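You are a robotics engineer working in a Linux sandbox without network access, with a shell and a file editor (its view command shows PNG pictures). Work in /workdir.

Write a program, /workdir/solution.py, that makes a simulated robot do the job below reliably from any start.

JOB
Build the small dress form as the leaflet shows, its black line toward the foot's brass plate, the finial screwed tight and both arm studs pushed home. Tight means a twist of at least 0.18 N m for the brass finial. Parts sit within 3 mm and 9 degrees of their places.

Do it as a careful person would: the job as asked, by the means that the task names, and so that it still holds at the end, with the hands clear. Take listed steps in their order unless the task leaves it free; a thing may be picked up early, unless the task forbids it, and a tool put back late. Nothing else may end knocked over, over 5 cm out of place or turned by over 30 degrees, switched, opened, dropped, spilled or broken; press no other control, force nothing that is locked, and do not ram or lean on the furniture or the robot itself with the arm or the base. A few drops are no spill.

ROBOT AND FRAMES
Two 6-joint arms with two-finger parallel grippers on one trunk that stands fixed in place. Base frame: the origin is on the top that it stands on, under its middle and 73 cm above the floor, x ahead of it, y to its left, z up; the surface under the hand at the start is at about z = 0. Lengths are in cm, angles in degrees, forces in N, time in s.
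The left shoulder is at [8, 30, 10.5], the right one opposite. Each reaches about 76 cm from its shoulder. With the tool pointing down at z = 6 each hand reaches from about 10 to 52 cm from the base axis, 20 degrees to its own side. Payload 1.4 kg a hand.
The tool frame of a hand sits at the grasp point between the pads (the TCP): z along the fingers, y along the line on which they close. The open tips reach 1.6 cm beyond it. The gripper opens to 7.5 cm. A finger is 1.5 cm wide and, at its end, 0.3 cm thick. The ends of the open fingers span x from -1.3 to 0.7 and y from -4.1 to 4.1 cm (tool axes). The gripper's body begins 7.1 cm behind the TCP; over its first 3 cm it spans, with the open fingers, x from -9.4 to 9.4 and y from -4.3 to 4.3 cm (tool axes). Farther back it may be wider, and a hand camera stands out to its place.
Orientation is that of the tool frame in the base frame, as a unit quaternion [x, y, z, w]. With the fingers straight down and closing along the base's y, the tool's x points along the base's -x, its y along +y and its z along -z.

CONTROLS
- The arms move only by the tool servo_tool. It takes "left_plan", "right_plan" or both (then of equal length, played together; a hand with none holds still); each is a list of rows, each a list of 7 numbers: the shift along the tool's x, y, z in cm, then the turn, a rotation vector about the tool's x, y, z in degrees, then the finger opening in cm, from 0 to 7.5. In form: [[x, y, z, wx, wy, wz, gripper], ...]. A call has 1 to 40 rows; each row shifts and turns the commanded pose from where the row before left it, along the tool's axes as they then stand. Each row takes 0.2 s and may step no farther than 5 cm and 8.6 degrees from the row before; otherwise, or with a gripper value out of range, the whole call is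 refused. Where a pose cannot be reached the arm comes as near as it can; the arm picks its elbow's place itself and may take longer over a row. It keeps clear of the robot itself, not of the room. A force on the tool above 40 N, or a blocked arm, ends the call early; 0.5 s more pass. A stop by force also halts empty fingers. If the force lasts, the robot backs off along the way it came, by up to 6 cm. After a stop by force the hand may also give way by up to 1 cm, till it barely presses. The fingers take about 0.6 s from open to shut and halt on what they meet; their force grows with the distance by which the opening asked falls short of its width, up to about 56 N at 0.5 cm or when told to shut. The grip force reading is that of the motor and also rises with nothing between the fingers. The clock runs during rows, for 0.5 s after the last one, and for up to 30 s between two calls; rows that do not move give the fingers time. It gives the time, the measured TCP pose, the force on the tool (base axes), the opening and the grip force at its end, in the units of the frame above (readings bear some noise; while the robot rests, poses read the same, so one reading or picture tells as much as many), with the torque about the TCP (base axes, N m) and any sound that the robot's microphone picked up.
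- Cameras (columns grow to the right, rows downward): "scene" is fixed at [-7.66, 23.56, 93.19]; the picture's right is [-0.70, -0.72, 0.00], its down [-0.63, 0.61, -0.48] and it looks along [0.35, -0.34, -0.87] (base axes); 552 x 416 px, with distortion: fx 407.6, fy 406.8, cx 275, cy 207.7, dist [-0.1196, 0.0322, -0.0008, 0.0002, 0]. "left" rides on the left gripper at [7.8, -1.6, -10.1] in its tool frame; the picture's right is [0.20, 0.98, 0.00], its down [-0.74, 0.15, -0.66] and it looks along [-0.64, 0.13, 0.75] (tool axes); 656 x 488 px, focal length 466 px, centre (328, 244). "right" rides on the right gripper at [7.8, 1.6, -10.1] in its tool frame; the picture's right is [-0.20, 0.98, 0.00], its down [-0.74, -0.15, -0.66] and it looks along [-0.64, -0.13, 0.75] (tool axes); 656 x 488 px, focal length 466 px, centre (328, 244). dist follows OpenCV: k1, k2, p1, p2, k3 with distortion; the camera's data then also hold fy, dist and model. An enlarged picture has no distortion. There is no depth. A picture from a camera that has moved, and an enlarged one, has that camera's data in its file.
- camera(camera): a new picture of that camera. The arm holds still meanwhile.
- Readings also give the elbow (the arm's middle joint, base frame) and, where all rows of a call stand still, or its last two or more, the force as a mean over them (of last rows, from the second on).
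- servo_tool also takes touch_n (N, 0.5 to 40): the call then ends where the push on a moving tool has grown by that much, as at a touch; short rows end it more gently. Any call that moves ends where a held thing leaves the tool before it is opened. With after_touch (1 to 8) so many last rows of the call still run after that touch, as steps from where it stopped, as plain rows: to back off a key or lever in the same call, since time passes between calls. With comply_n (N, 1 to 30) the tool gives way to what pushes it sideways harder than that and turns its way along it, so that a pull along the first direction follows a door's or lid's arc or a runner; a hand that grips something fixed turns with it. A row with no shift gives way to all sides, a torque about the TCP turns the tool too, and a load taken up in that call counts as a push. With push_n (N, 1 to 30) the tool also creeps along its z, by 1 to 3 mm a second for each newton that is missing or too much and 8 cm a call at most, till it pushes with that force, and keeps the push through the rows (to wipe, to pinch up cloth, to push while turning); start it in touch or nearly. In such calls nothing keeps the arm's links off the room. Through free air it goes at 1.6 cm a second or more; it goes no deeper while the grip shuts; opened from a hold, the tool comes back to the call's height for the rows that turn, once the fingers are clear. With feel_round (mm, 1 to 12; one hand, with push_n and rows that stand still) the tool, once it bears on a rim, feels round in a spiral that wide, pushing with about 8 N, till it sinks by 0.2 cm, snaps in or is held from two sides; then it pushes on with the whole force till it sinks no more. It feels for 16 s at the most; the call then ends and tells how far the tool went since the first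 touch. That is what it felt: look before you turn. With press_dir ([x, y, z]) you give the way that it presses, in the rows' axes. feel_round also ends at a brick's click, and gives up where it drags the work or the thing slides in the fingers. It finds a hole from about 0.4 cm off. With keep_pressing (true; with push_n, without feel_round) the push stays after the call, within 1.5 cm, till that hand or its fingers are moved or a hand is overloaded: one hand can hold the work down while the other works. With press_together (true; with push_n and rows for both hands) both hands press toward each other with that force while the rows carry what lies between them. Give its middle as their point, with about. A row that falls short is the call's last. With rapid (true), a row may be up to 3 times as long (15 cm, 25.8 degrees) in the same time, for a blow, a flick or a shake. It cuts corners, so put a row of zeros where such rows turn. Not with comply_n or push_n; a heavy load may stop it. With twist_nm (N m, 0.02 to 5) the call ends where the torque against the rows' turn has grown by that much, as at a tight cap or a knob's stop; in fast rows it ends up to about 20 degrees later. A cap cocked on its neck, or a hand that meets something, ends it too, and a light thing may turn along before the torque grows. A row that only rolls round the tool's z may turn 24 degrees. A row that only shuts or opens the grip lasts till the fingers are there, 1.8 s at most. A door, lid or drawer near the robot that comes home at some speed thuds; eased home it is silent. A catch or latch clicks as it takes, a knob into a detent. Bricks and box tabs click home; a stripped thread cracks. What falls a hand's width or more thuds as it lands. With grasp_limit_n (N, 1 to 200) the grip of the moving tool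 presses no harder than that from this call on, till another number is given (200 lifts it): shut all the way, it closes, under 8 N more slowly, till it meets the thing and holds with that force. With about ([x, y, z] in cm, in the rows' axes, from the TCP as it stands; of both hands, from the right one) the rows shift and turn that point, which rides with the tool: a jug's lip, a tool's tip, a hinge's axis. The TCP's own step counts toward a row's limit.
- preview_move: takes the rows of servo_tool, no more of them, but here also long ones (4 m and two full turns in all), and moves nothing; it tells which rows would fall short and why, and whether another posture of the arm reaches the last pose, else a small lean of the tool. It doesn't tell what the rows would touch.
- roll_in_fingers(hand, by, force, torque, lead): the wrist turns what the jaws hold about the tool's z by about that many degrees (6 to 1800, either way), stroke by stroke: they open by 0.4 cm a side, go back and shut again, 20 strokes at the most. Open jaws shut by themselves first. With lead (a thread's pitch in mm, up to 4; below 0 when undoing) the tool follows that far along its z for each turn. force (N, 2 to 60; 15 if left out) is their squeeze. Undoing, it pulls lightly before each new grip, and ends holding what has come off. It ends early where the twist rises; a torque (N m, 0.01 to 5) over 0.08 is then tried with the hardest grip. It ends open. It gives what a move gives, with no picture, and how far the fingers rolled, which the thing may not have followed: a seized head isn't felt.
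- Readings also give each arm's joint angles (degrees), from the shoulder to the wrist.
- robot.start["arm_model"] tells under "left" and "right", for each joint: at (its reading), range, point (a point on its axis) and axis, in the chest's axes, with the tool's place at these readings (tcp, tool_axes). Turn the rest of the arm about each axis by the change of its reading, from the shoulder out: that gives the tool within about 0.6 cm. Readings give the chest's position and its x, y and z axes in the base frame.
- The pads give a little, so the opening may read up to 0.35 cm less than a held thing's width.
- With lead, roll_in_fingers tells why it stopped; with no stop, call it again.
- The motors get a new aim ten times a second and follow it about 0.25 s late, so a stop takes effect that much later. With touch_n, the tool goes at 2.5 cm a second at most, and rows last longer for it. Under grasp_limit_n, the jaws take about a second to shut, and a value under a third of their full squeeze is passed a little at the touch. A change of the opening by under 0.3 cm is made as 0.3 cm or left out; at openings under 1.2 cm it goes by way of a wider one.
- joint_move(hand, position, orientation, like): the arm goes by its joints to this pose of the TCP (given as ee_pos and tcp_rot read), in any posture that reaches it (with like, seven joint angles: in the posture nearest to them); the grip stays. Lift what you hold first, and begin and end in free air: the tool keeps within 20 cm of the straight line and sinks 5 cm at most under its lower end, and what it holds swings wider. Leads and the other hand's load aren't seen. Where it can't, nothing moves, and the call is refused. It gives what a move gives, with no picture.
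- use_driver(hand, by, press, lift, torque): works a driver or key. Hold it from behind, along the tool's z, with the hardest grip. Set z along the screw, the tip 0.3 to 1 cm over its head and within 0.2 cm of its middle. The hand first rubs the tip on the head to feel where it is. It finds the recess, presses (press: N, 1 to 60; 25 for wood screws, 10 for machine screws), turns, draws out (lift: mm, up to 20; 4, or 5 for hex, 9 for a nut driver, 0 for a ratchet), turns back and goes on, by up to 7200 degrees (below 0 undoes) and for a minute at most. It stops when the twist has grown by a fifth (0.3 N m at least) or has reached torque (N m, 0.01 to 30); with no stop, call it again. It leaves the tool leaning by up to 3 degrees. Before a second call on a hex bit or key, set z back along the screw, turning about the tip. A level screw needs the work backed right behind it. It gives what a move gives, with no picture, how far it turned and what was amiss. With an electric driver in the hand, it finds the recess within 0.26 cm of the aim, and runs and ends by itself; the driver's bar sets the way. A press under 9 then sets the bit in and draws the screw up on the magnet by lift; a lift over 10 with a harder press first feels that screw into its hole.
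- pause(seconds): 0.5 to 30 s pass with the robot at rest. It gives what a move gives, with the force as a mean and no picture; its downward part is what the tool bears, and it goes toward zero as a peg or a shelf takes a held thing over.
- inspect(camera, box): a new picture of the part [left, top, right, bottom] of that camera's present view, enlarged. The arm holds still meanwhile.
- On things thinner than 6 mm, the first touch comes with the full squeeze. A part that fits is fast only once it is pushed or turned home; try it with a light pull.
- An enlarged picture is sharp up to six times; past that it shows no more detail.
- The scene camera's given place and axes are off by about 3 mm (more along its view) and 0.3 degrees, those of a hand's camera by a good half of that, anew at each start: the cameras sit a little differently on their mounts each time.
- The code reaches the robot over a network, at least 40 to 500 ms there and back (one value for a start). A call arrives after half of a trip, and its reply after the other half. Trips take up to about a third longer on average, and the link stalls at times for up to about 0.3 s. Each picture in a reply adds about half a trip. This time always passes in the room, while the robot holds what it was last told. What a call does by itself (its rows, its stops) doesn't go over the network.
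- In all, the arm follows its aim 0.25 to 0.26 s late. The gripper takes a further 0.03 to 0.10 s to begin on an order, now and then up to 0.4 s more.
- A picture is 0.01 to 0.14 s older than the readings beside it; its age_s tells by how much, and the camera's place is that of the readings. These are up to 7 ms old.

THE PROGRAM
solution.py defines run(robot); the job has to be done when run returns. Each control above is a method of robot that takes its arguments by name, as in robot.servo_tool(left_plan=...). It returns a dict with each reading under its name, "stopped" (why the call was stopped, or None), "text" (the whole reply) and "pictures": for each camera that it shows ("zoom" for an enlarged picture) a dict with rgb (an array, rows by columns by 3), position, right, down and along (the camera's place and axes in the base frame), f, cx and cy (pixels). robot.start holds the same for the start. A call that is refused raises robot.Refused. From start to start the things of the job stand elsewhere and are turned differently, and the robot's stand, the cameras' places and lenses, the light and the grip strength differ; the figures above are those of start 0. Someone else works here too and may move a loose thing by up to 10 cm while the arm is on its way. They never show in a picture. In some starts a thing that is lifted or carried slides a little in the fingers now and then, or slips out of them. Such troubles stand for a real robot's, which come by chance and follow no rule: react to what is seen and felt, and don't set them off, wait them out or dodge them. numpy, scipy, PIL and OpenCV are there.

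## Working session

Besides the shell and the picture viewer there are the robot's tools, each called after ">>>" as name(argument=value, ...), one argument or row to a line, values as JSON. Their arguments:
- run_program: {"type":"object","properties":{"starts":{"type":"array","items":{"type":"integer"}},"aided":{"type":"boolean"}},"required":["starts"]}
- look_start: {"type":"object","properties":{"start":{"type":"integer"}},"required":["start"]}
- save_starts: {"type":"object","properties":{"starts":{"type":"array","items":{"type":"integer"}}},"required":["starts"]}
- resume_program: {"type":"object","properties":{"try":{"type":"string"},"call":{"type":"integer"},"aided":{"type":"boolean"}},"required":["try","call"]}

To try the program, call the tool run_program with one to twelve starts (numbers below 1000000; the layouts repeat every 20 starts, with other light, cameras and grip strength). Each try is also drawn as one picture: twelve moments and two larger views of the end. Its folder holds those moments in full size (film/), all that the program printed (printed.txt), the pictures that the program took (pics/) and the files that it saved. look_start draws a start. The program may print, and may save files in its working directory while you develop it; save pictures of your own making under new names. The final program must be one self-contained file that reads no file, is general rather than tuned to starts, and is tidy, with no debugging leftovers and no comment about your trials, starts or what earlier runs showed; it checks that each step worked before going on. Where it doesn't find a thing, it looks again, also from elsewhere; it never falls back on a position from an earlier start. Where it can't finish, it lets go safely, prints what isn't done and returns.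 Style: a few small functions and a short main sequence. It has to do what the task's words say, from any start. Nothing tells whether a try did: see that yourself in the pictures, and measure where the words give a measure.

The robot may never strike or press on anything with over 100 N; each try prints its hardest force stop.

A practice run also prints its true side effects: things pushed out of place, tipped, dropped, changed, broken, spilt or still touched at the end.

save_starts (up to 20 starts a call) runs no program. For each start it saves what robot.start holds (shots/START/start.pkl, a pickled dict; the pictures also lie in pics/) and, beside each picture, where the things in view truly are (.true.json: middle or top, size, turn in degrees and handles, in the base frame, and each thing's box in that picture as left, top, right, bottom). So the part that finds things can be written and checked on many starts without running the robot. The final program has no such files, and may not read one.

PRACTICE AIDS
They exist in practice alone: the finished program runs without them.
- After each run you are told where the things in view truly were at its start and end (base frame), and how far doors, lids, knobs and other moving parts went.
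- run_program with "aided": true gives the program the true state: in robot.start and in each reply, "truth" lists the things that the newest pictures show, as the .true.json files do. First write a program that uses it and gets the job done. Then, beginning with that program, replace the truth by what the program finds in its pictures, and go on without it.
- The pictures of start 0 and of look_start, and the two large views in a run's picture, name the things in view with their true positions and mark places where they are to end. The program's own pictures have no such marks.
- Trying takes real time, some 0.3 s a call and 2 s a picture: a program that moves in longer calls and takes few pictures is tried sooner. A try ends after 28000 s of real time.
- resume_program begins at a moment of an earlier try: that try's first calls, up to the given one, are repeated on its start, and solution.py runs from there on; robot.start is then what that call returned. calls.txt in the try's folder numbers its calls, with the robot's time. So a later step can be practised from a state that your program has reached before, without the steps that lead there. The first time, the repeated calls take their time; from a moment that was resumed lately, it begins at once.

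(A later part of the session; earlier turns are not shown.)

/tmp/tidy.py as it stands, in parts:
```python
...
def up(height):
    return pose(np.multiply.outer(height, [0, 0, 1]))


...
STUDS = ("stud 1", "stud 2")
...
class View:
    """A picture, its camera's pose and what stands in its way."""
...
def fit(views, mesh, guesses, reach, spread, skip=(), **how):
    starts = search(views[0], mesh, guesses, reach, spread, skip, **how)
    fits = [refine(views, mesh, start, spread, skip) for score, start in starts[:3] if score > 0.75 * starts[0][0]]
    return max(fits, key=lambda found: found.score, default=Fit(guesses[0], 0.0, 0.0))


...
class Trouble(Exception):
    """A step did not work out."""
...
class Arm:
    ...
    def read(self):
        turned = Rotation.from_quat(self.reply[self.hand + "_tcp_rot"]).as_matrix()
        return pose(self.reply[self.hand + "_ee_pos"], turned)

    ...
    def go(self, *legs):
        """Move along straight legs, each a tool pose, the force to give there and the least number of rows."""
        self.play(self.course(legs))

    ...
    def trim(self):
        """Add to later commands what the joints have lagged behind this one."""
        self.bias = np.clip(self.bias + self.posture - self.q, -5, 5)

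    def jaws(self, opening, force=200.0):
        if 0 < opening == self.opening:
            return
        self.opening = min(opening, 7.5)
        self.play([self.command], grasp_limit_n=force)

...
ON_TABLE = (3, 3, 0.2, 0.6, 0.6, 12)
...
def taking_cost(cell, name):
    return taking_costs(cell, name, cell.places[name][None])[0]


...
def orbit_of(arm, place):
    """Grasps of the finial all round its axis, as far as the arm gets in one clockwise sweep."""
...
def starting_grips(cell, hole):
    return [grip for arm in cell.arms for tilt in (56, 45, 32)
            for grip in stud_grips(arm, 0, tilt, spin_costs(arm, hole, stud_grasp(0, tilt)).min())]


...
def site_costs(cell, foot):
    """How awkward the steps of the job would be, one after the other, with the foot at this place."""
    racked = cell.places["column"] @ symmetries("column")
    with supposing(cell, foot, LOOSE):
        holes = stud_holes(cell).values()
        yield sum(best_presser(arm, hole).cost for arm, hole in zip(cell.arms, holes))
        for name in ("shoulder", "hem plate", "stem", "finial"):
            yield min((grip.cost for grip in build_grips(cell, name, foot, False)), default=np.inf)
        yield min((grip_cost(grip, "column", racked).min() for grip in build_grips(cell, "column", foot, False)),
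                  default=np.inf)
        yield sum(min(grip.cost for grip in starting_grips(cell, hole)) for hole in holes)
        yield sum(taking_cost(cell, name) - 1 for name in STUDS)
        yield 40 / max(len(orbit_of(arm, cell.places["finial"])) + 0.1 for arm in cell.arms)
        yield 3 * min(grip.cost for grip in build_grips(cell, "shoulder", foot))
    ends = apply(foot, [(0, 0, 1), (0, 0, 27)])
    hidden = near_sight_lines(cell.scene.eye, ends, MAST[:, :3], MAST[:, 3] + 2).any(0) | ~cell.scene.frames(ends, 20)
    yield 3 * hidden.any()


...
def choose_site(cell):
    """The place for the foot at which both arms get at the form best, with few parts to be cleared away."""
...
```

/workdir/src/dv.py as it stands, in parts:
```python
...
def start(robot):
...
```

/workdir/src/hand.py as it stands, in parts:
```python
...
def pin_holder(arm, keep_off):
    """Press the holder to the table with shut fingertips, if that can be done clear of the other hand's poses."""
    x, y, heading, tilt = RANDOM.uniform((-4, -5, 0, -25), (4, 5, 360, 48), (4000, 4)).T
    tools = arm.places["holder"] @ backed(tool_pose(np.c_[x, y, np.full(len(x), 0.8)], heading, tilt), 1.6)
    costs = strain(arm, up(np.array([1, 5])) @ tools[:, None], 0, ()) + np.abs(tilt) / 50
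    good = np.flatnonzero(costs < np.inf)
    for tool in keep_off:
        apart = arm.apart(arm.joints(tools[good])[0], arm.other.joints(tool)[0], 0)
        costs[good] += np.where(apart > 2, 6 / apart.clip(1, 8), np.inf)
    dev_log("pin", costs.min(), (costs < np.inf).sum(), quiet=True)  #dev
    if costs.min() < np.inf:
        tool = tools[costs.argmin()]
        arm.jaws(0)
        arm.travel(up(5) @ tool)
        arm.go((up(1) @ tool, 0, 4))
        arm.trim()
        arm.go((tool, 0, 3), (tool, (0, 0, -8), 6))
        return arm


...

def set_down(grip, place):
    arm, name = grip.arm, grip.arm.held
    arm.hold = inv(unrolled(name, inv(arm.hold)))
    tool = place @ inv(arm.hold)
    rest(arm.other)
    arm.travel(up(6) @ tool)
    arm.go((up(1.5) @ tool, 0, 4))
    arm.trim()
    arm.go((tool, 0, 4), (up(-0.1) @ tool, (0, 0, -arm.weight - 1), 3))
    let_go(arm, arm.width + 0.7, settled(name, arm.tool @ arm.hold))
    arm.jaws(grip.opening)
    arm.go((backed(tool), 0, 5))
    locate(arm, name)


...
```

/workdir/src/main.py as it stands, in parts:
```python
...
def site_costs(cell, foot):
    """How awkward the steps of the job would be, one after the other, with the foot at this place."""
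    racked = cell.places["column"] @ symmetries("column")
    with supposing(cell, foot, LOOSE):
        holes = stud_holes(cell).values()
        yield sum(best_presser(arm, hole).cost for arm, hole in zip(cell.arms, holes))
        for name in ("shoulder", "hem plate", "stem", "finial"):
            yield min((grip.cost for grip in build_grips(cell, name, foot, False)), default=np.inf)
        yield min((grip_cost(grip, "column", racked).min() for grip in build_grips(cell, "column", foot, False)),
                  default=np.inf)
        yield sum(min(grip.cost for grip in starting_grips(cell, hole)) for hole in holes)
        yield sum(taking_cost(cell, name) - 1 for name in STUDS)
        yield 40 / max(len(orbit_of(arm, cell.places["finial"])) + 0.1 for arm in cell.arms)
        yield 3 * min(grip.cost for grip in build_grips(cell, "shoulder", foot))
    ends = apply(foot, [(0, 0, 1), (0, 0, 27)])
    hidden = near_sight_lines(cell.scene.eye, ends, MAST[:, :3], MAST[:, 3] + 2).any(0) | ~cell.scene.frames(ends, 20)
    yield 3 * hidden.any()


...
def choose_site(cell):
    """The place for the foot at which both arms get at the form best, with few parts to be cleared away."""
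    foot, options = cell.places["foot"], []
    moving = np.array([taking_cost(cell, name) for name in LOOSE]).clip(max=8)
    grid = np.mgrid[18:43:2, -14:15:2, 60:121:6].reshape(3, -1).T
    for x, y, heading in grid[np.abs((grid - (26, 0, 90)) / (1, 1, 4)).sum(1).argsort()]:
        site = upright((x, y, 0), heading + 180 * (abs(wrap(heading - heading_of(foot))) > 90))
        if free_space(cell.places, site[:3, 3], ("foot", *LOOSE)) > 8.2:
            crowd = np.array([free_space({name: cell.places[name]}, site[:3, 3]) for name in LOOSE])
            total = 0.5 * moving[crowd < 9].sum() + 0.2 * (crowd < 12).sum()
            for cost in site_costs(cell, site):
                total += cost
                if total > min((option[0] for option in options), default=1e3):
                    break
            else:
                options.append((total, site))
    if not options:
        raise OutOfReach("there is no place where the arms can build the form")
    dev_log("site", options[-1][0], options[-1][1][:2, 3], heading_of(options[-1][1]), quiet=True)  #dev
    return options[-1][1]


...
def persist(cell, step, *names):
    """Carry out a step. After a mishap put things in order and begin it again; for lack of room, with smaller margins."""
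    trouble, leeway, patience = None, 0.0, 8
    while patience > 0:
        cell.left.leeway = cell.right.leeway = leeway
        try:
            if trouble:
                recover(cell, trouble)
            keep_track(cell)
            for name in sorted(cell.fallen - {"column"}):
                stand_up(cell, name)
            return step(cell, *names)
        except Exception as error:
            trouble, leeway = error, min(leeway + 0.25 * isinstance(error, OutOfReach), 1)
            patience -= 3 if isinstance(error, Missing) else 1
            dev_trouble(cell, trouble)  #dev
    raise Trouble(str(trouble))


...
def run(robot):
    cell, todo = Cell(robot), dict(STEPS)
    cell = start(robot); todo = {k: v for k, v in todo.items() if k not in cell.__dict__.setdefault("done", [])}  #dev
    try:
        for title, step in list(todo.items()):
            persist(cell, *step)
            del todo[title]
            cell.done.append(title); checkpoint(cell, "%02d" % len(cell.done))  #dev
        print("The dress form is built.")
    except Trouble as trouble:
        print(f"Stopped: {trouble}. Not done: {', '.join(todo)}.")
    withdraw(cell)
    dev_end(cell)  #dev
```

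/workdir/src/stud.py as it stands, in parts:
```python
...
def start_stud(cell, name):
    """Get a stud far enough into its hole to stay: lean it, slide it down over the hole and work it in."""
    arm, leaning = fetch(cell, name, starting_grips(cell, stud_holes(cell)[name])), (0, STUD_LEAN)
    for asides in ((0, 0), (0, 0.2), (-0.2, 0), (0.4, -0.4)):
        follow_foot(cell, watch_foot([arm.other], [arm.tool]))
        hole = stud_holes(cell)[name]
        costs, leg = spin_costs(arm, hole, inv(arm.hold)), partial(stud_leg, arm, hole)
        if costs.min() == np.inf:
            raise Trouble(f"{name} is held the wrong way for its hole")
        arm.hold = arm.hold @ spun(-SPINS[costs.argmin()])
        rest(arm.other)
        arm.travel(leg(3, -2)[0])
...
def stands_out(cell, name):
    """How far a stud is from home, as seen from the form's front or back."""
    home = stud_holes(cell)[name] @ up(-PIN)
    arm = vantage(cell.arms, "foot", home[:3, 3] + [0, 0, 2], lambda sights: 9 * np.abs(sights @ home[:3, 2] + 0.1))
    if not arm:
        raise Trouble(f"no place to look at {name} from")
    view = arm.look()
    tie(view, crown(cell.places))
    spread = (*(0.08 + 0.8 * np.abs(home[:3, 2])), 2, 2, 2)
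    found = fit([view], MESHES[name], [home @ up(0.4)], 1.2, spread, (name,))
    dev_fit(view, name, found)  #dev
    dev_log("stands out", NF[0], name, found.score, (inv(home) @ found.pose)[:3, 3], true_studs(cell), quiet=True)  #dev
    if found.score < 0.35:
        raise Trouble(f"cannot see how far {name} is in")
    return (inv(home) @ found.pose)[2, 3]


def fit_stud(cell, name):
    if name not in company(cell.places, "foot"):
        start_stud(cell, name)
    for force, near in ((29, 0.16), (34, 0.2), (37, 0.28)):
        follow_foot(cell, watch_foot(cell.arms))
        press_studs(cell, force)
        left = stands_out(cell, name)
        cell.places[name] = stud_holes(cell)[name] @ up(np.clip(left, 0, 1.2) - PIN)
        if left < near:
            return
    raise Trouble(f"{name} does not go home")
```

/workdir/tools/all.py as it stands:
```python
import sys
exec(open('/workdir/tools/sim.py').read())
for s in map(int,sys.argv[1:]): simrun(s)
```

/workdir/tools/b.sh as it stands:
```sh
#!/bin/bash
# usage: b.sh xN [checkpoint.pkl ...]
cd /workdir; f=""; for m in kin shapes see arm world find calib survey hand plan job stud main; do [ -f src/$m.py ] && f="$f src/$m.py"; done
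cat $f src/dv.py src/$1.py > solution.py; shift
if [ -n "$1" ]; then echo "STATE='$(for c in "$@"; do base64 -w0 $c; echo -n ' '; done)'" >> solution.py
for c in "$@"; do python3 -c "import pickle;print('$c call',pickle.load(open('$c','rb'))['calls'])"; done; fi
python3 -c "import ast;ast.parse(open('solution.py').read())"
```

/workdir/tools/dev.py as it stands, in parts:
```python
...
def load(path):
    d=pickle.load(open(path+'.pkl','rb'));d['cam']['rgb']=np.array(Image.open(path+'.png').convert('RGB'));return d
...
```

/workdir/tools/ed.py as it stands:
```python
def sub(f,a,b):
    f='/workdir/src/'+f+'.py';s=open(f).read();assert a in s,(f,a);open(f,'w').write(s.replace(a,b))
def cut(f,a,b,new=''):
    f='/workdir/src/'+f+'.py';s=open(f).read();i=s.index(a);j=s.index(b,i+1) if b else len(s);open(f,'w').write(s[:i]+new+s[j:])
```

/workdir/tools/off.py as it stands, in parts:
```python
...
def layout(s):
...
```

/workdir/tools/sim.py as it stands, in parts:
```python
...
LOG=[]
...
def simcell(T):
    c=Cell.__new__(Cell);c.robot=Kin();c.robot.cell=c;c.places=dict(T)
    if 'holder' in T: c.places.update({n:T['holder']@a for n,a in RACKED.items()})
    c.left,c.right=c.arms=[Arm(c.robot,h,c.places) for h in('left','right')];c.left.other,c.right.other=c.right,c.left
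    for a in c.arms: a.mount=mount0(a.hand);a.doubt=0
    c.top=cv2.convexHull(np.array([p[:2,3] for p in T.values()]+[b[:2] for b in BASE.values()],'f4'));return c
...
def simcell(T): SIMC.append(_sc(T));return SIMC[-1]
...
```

```bash
cd /workdir && cat > /tmp/e1.py <<'E'
exec(open('tools/ed.py').read())
sub('stud','if found.score < 0.35:\n        raise Trouble(f"cannot see how far','if found.score < 0.48:\n        raise Trouble(f"cannot see how far')
sub('stud','((29, 0.16), (34, 0.2), (37, 0.28))','((29, 0.09), (34, 0.12), (36, 0.16), (37, 0.28))')
sub('stud','((0, 0), (0, 0.2), (-0.2, 0), (0.4, -0.4))','((0, 0), (0.2, -0.2), (0.4, -0.4), (0, 0.2, -0.2))')
sub('hand','''    arm.trim()
    arm.go((tool, 0, 4), (up(-0.1) @ tool''','''    arm.trim()
    if name in (*STUDS, "finial"):
        arm.jaws(0, 10)
    arm.go((tool, 0, 4), (up(-0.1) @ tool''')
sub('hand','''def set_down(grip, place):
''','''def set_down(grip, place):
    """Stand the load on the table. A small round one is held lightly at the end, lest it shoot out of the fingers."""
''')
sub('main','np.mgrid[18:43:2, -14:15:2, 60:121:6]','np.mgrid[14:43:2, -16:17:2, 48:133:6]')
sub('main','total = 0.5 * moving[crowd < 9].sum() + 0.2 * (crowd < 12).sum()','total = 0.5 * moving[crowd < 9].sum() + 0.2 * (crowd < 12).sum() + 0.25 * max(18 - x, 0)')
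sub('main','yield sum(min(grip.cost for grip in starting_grips(cell, hole)) for hole in holes)','yield 2 * sum(min(grip.cost for grip in starting_grips(cell, hole)) for hole in holes)')
sub('main','trouble, leeway, patience = None, 0.0, 8','trouble, leeway, patience = None, 0.0, 12')
sub('main','patience -= 3 if isinstance(error, Missing) else 1\n','patience -= 4 if isinstance(error, Missing) else 1\n            print(f"Mishap: {error}.")\n')
sub('main','            del todo[title]\n','            del todo[title]\n            print(f"Done: {title}.")\n')
E
python3 /tmp/e1.py && tools/b.sh x0 >/dev/null; cat > /tmp/sites.py <<'E'
import sys
exec(open('/workdir/tools/sim.py').read())
for s in map(int,sys.argv[1:]):
    c=simcell(layout(s));c.scene=View(dict(pickle.load(open(f'/workdir/shots/{s}/start.pkl','rb'))['pictures']['scene']),c.blocked)
    t=time.time();LOG.clear();choose_site(c);print(s,LOG[-1],round(time.time()-t))
E
(timeout 500 python3 -u /tmp/sites.py 10 11 15 18 1 12 > /tmp/s1.txt &) ; timeout 500 python3 -u /tmp/sites.py 19 2 3 14 7 6 0 > /tmp/s2.txt; sleep 5; cat /tmp/s1.txt /tmp/s2.txt
```

```text
10 site 11.23 [30. 14.] 126.00 23
11 site 6.62 [20.  0.] -96.00 197
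15 site 5.90 [18. -2.] -102.00 163
19 site 6.29 [26.  6.] 114.00 172
2 site 8.17 [26. -2.] -102.00 191
```

```bash
cd /workdir && pkill -f sites.py; cat > /tmp/e1.py <<'E'
exec(open('tools/ed.py').read())
sub('main','''np.mgrid[14:43:2, -16:17:2, 48:133:6].reshape(3, -1).T
''','''np.mgrid[18:37:2, -16:17:2, 60:121:6].reshape(3, -1).T
    grid[:, 2] += 6 * np.fix(grid[:, 1] / 7).astype(int)
''')
sub('main',' + 0.25 * max(18 - x, 0)','')
sub('main','yield 2 * sum(min(grip.cost for grip in starting_grips','yield 3 * sum(min(grip.cost for grip in starting_grips')
sub('main','if total > min((option[0] for option in options), default=1e3):','if total + LEAST_SITE_COSTS[k:].sum() > min((option[0] for option in options), default=1e3):') if 0 else None
E
python3 /tmp/e1.py && tools/b.sh x0 >/dev/null; (timeout 200 python3 -u /tmp/sites.py 11 > /tmp/s1.txt &) ; timeout 200 python3 -u /tmp/sites.py 10 10 ; wait; sleep 45; cat /tmp/s1.txt
```

```text
10 site 11.68 [30. 14.] 126.00 13
10 site 11.68 [30. 14.] 126.00 12
```

```bash
cd /workdir && cat /tmp/s1.txt; cat > /tmp/e1.py <<'E'
exec(open('tools/ed.py').read())
sub('main','yield 3 * sum(min(grip.cost for grip in starting_grips','yield sum(min(grip.cost for grip in starting_grips')
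sub('main','yield sum(taking_cost(cell, name) - 1 for name in STUDS)','yield 2 * sum(taking_cost(cell, name) - 1 for name in STUDS)')
E
python3 /tmp/e1.py && tools/b.sh x0 >/dev/null; (timeout 280 python3 -u tools/all.py 7 > /tmp/s1.txt 2>&1 &) ; timeout 280 python3 -u tools/all.py 10 ; sleep 20; cat /tmp/s1.txt
```

```text
10 ['site 11.88 [34. 16.] 132.00'] moves hem rib foot column hem hip waist rib shoulder shoulder stud t 1738 cpu [6] 71
```

```bash
cd /workdir && python3 tools/tidy.py && wc -l solution.py && head -40 solution.py && grep -n -i -E "dev_|#dev|checkpoint|truth|pickle|open\(|trial|start [0-9]|run [0-9]" solution.py; python3 -m pyflakes solution.py 2>&1 | head; sleep 30; cat /tmp/s1.txt; mkdir -p keep/src066 && cp src/*.py keep/src066/; cp solution.py keep/sol066.py
```

```text
lines 2809 chars 134503 longest 131
undefined set()
unused {'_'}
unused attrs set()
 local unused calibrate_mount {'eye', 'skip'}
 local unused vantage {'cost'}
dev words []
2809 solution.py
import re
from collections import namedtuple
from contextlib import contextmanager, suppress
from copy import copy
from functools import cached_property, partial
from itertools import product

import cv2
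import numpy as np
from scipy.linalg import block_diag
from scipy.ndimage import gaussian_filter1d
from scipy.optimize import least_squares
from scipy.spatial.distance import cdist
from scipy.spatial.transform import Rotation

BASE = {"left": np.array([6.0, 30.0, 10.5]), "right": np.array([6.0, -30.0, 10.5])}
UPPER, FORE, FORE_BEND, WRIST = 26.4, np.hypot(24.5, 6.0), np.degrees(np.arctan2(6.0, 24.5)), 7.4
TOOL = np.array([4.4, 0.0, 16.63])
Q_LOW = np.array([-148.0, -88, 2, -88, -88, -118])
Q_HIGH = np.array([148.0, 118, 175, 88, 88, 118])


def rot(axis, degrees):
    """Rotation matrices about x (0), y (1) or z (2); degrees may be an array."""
    a = np.radians(degrees)
    m = np.zeros(np.shape(a) + (3, 3))
    i, j = (axis + 1) % 3, (axis + 2) % 3
    m[..., axis, axis] = 1
    m[..., i, i] = m[..., j, j] = np.cos(a)
    m[..., j, i] = np.sin(a)
    m[..., i, j] = -np.sin(a)
    return m


def pose(position=(0, 0, 0), rotation=np.eye(3)):
    shape = np.broadcast_shapes(np.shape(position)[:-1], np.shape(rotation)[:-2])
    m = np.zeros(shape + (4, 4))
    m[..., :3, :3], m[..., :3, 3], m[..., 3, 3] = rotation, position, 1
    return m

1058:    trials = [[place] for place in places] if pitch % 180 else [
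1061:    found = max((fit([view], mesh, trial, 0.7, ON_TABLE, (name,)) for trial in trials), key=lambda found: found.score)
python3.13: No module named pyflakes
11 site 7.15 [20.  0.] -78.00 190
```

```bash
cd /workdir && cat /tmp/s1.txt; pkill -f all.py; head -5 src/kin.py; cat tools/tidy.py | head -30; cat > /tmp/e1.py <<'E'
exec(open('tools/ed.py').read())
sub('main','yield 40 / max(len(orbit_of(arm, cell.places["finial"])) + 0.1 for arm in cell.arms)','yield 40 / max(len(orbit_of(arm, cell.places["finial"])) + 0.1 for arm in cell.arms) - 1.8')
E
python3 /tmp/e1.py; sed -n 1050,1065p solution.py
```

```text
11 site 7.15 [20.  0.] -78.00 190
import re
from collections import namedtuple
from contextlib import contextmanager, suppress
from copy import copy
from functools import cached_property, partial
import ast,sys,re,builtins
mods='kin shapes see arm world find calib survey hand plan job stud main'.split()
s=''.join(l for m in mods for l in open(f'/workdir/src/{m}.py') if not l.rstrip().endswith('#dev'))
out=sys.argv[1] if len(sys.argv)>1 else '/workdir/solution.py'
open(out,'w').write(s)
t=ast.parse(s)
loads={n.id for n in ast.walk(t) if isinstance(n,ast.Name) and isinstance(n.ctx,ast.Load)}
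stores={n.id for n in ast.walk(t) if isinstance(n,ast.Name) and not isinstance(n.ctx,ast.Load)}|{n.arg for n in ast.walk(t) if isinstance(n,ast.arg)}|{n.name for n in ast.walk(t) if isinstance(n,(ast.FunctionDef,ast.ClassDef,ast.ExceptHandler))}|{(a.asname or a.name) for n in ast.walk(t) if isinstance(n,(ast.Import,ast.ImportFrom)) for a in n.names}
attrs={n.attr for n in ast.walk(t) if isinstance(n,ast.Attribute) and isinstance(n.ctx,ast.Load)}
print('lines',s.count('\n'),'chars',len(s),'longest',max(map(len,s.split('\n'))))
print('undefined',loads-stores-set(dir(builtins)))
print('unused',{x for x in stores-loads-attrs if x})
print('unused attrs',{n.attr for n in ast.walk(t) if isinstance(n,ast.Attribute) and isinstance(n.ctx,ast.Store)}-attrs)
for f in ast.walk(t):
    if isinstance(f,ast.FunctionDef):
        L={n.id for n in ast.walk(f) if isinstance(n,ast.Name) and isinstance(n.ctx,ast.Load)}
        S={n.id for n in ast.walk(f) if isinstance(n,ast.Name) and isinstance(n.ctx,ast.Store)}|{n.arg for n in ast.walk(f) if isinstance(n,ast.arg)}
        if S-L-{'_','self'}: print(' local unused',f.name,S-L-{'_','self'})
print('dev words',re.findall(r'.*(?:dev_|truth|checkpoint).*',s))


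def identify(view, known, name, mesh, middle, pitch):
    """The best fit of a thing that rests near a point, turned any way."""
    even = name in (*ROUND, *STUDS) and pitch % 180 == 0
    guesses = perch(known, name, middle) @ resting(name, middle, [0] if even else np.arange(0, 360, 12), pitch)
    starts = search(view, mesh, guesses, 1.5 + 0.6 * BLOCKS[name][0][3], ON_TABLE, (name,), detail=8)
    places = [place for _, place in starts] or list(guesses)
    trials = [[place] for place in places] if pitch % 180 else [
        [nudge(place, middle_of(name, place), np.array([0, 0, 0, 0, 0, by]))
         for place in places[:3] for by in ([0] if even else [-4, 0, 4])]]
    found = max((fit([view], mesh, trial, 0.7, ON_TABLE, (name,)) for trial in trials), key=lambda found: found.score)
    if found.score < 0.3 or found.seen < 0.5:
        return found._replace(score=0.0)
    miss = max(tint_miss(view, name, found.pose) - 2, 0)
    return found._replace(score=found.score + 0.1 * ((name in DIM_EDGED) - miss + found.seen - 1))
```

```bash
cd /workdir && cat > /tmp/e1.py <<'E'
exec(open('tools/ed.py').read())
s=open('src/kin.py').read()
open('src/kin.py','w').write('''"""Builds the small dress form with two arms.

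The parts are found by fitting edge models to the cameras' pictures. Each part is handed over the table to where an arm
can take it for building, and is lined up by both hands' cameras. The steps and their order are at the end of the file.
Poses are 4 x 4 matrices in the base frame, in cm; angles are in degrees.
"""
'''+s)
sub('find','trials = [[place]','groups = [[place]')
sub('find','max((fit([view], mesh, trial, 0.7, ON_TABLE, (name,)) for trial in trials)','max((fit([view], mesh, group, 0.7, ON_TABLE, (name,)) for group in groups)')
E
python3 /tmp/e1.py; tools/b.sh x0 >/dev/null; timeout 200 python3 -u tools/all.py 7; python3 tools/tidy.py; cp src/*.py keep/src066/; cp solution.py keep/sol066.py; tail -45 solution.py
```

```text
7 ['site 4.68 [20.  0.] -96.00', 'drag hem plate left inf 1.28 [ 3.54 -3.54  0.  ]'] moves rib foot hem hip waist bust t 1625 cpu [2] 110
lines 2815 chars 134874 longest 131
undefined set()
unused {'_'}
unused attrs set()
 local unused calibrate_mount {'eye', 'skip'}
 local unused vantage {'cost'}
dev words []
                stand_up(cell, name)
            return step(cell, *names)
        except Exception as error:
            trouble, leeway = error, min(leeway + 0.25 * isinstance(error, OutOfReach), 1)
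            patience -= 4 if isinstance(error, Missing) else 1
            print(f"Mishap: {error}.")
    raise Trouble(str(trouble))


def withdraw(cell):
    """Put down whatever the hands hold and fold the arms back."""
    with suppress(Trouble):
        for arm in cell.arms:
            come_clear(arm)
            if arm.held:
                put_aside(cell, arm)
    for arm in cell.arms:
        with suppress(Trouble):
            rest(arm)


STEPS = {
    "find the parts": (survey,),
    "place the foot": (place_foot,),
    "set the column": (set_column,),
    **{f"thread the {name}": (thread, name) for name in list(SEATS)[1:-1]},
    "start the finial": (start_finial,),
    "tighten the finial": (tighten_finial,),
    **{f"push {name} home": (fit_stud, name) for name in STUDS},
    "leave the holder at its place": (return_holder,),
    "stand the form upright": (straighten,),
}


def run(robot):
    cell, todo = Cell(robot), dict(STEPS)
    try:
        for title, step in list(todo.items()):
            persist(cell, *step)
            del todo[title]
            print(f"Done: {title}.")
        print("The dress form is built.")
    except Trouble as trouble:
        print(f"Stopped: {trouble}. Not done: {', '.join(todo)}.")
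    withdraw(cell)
```

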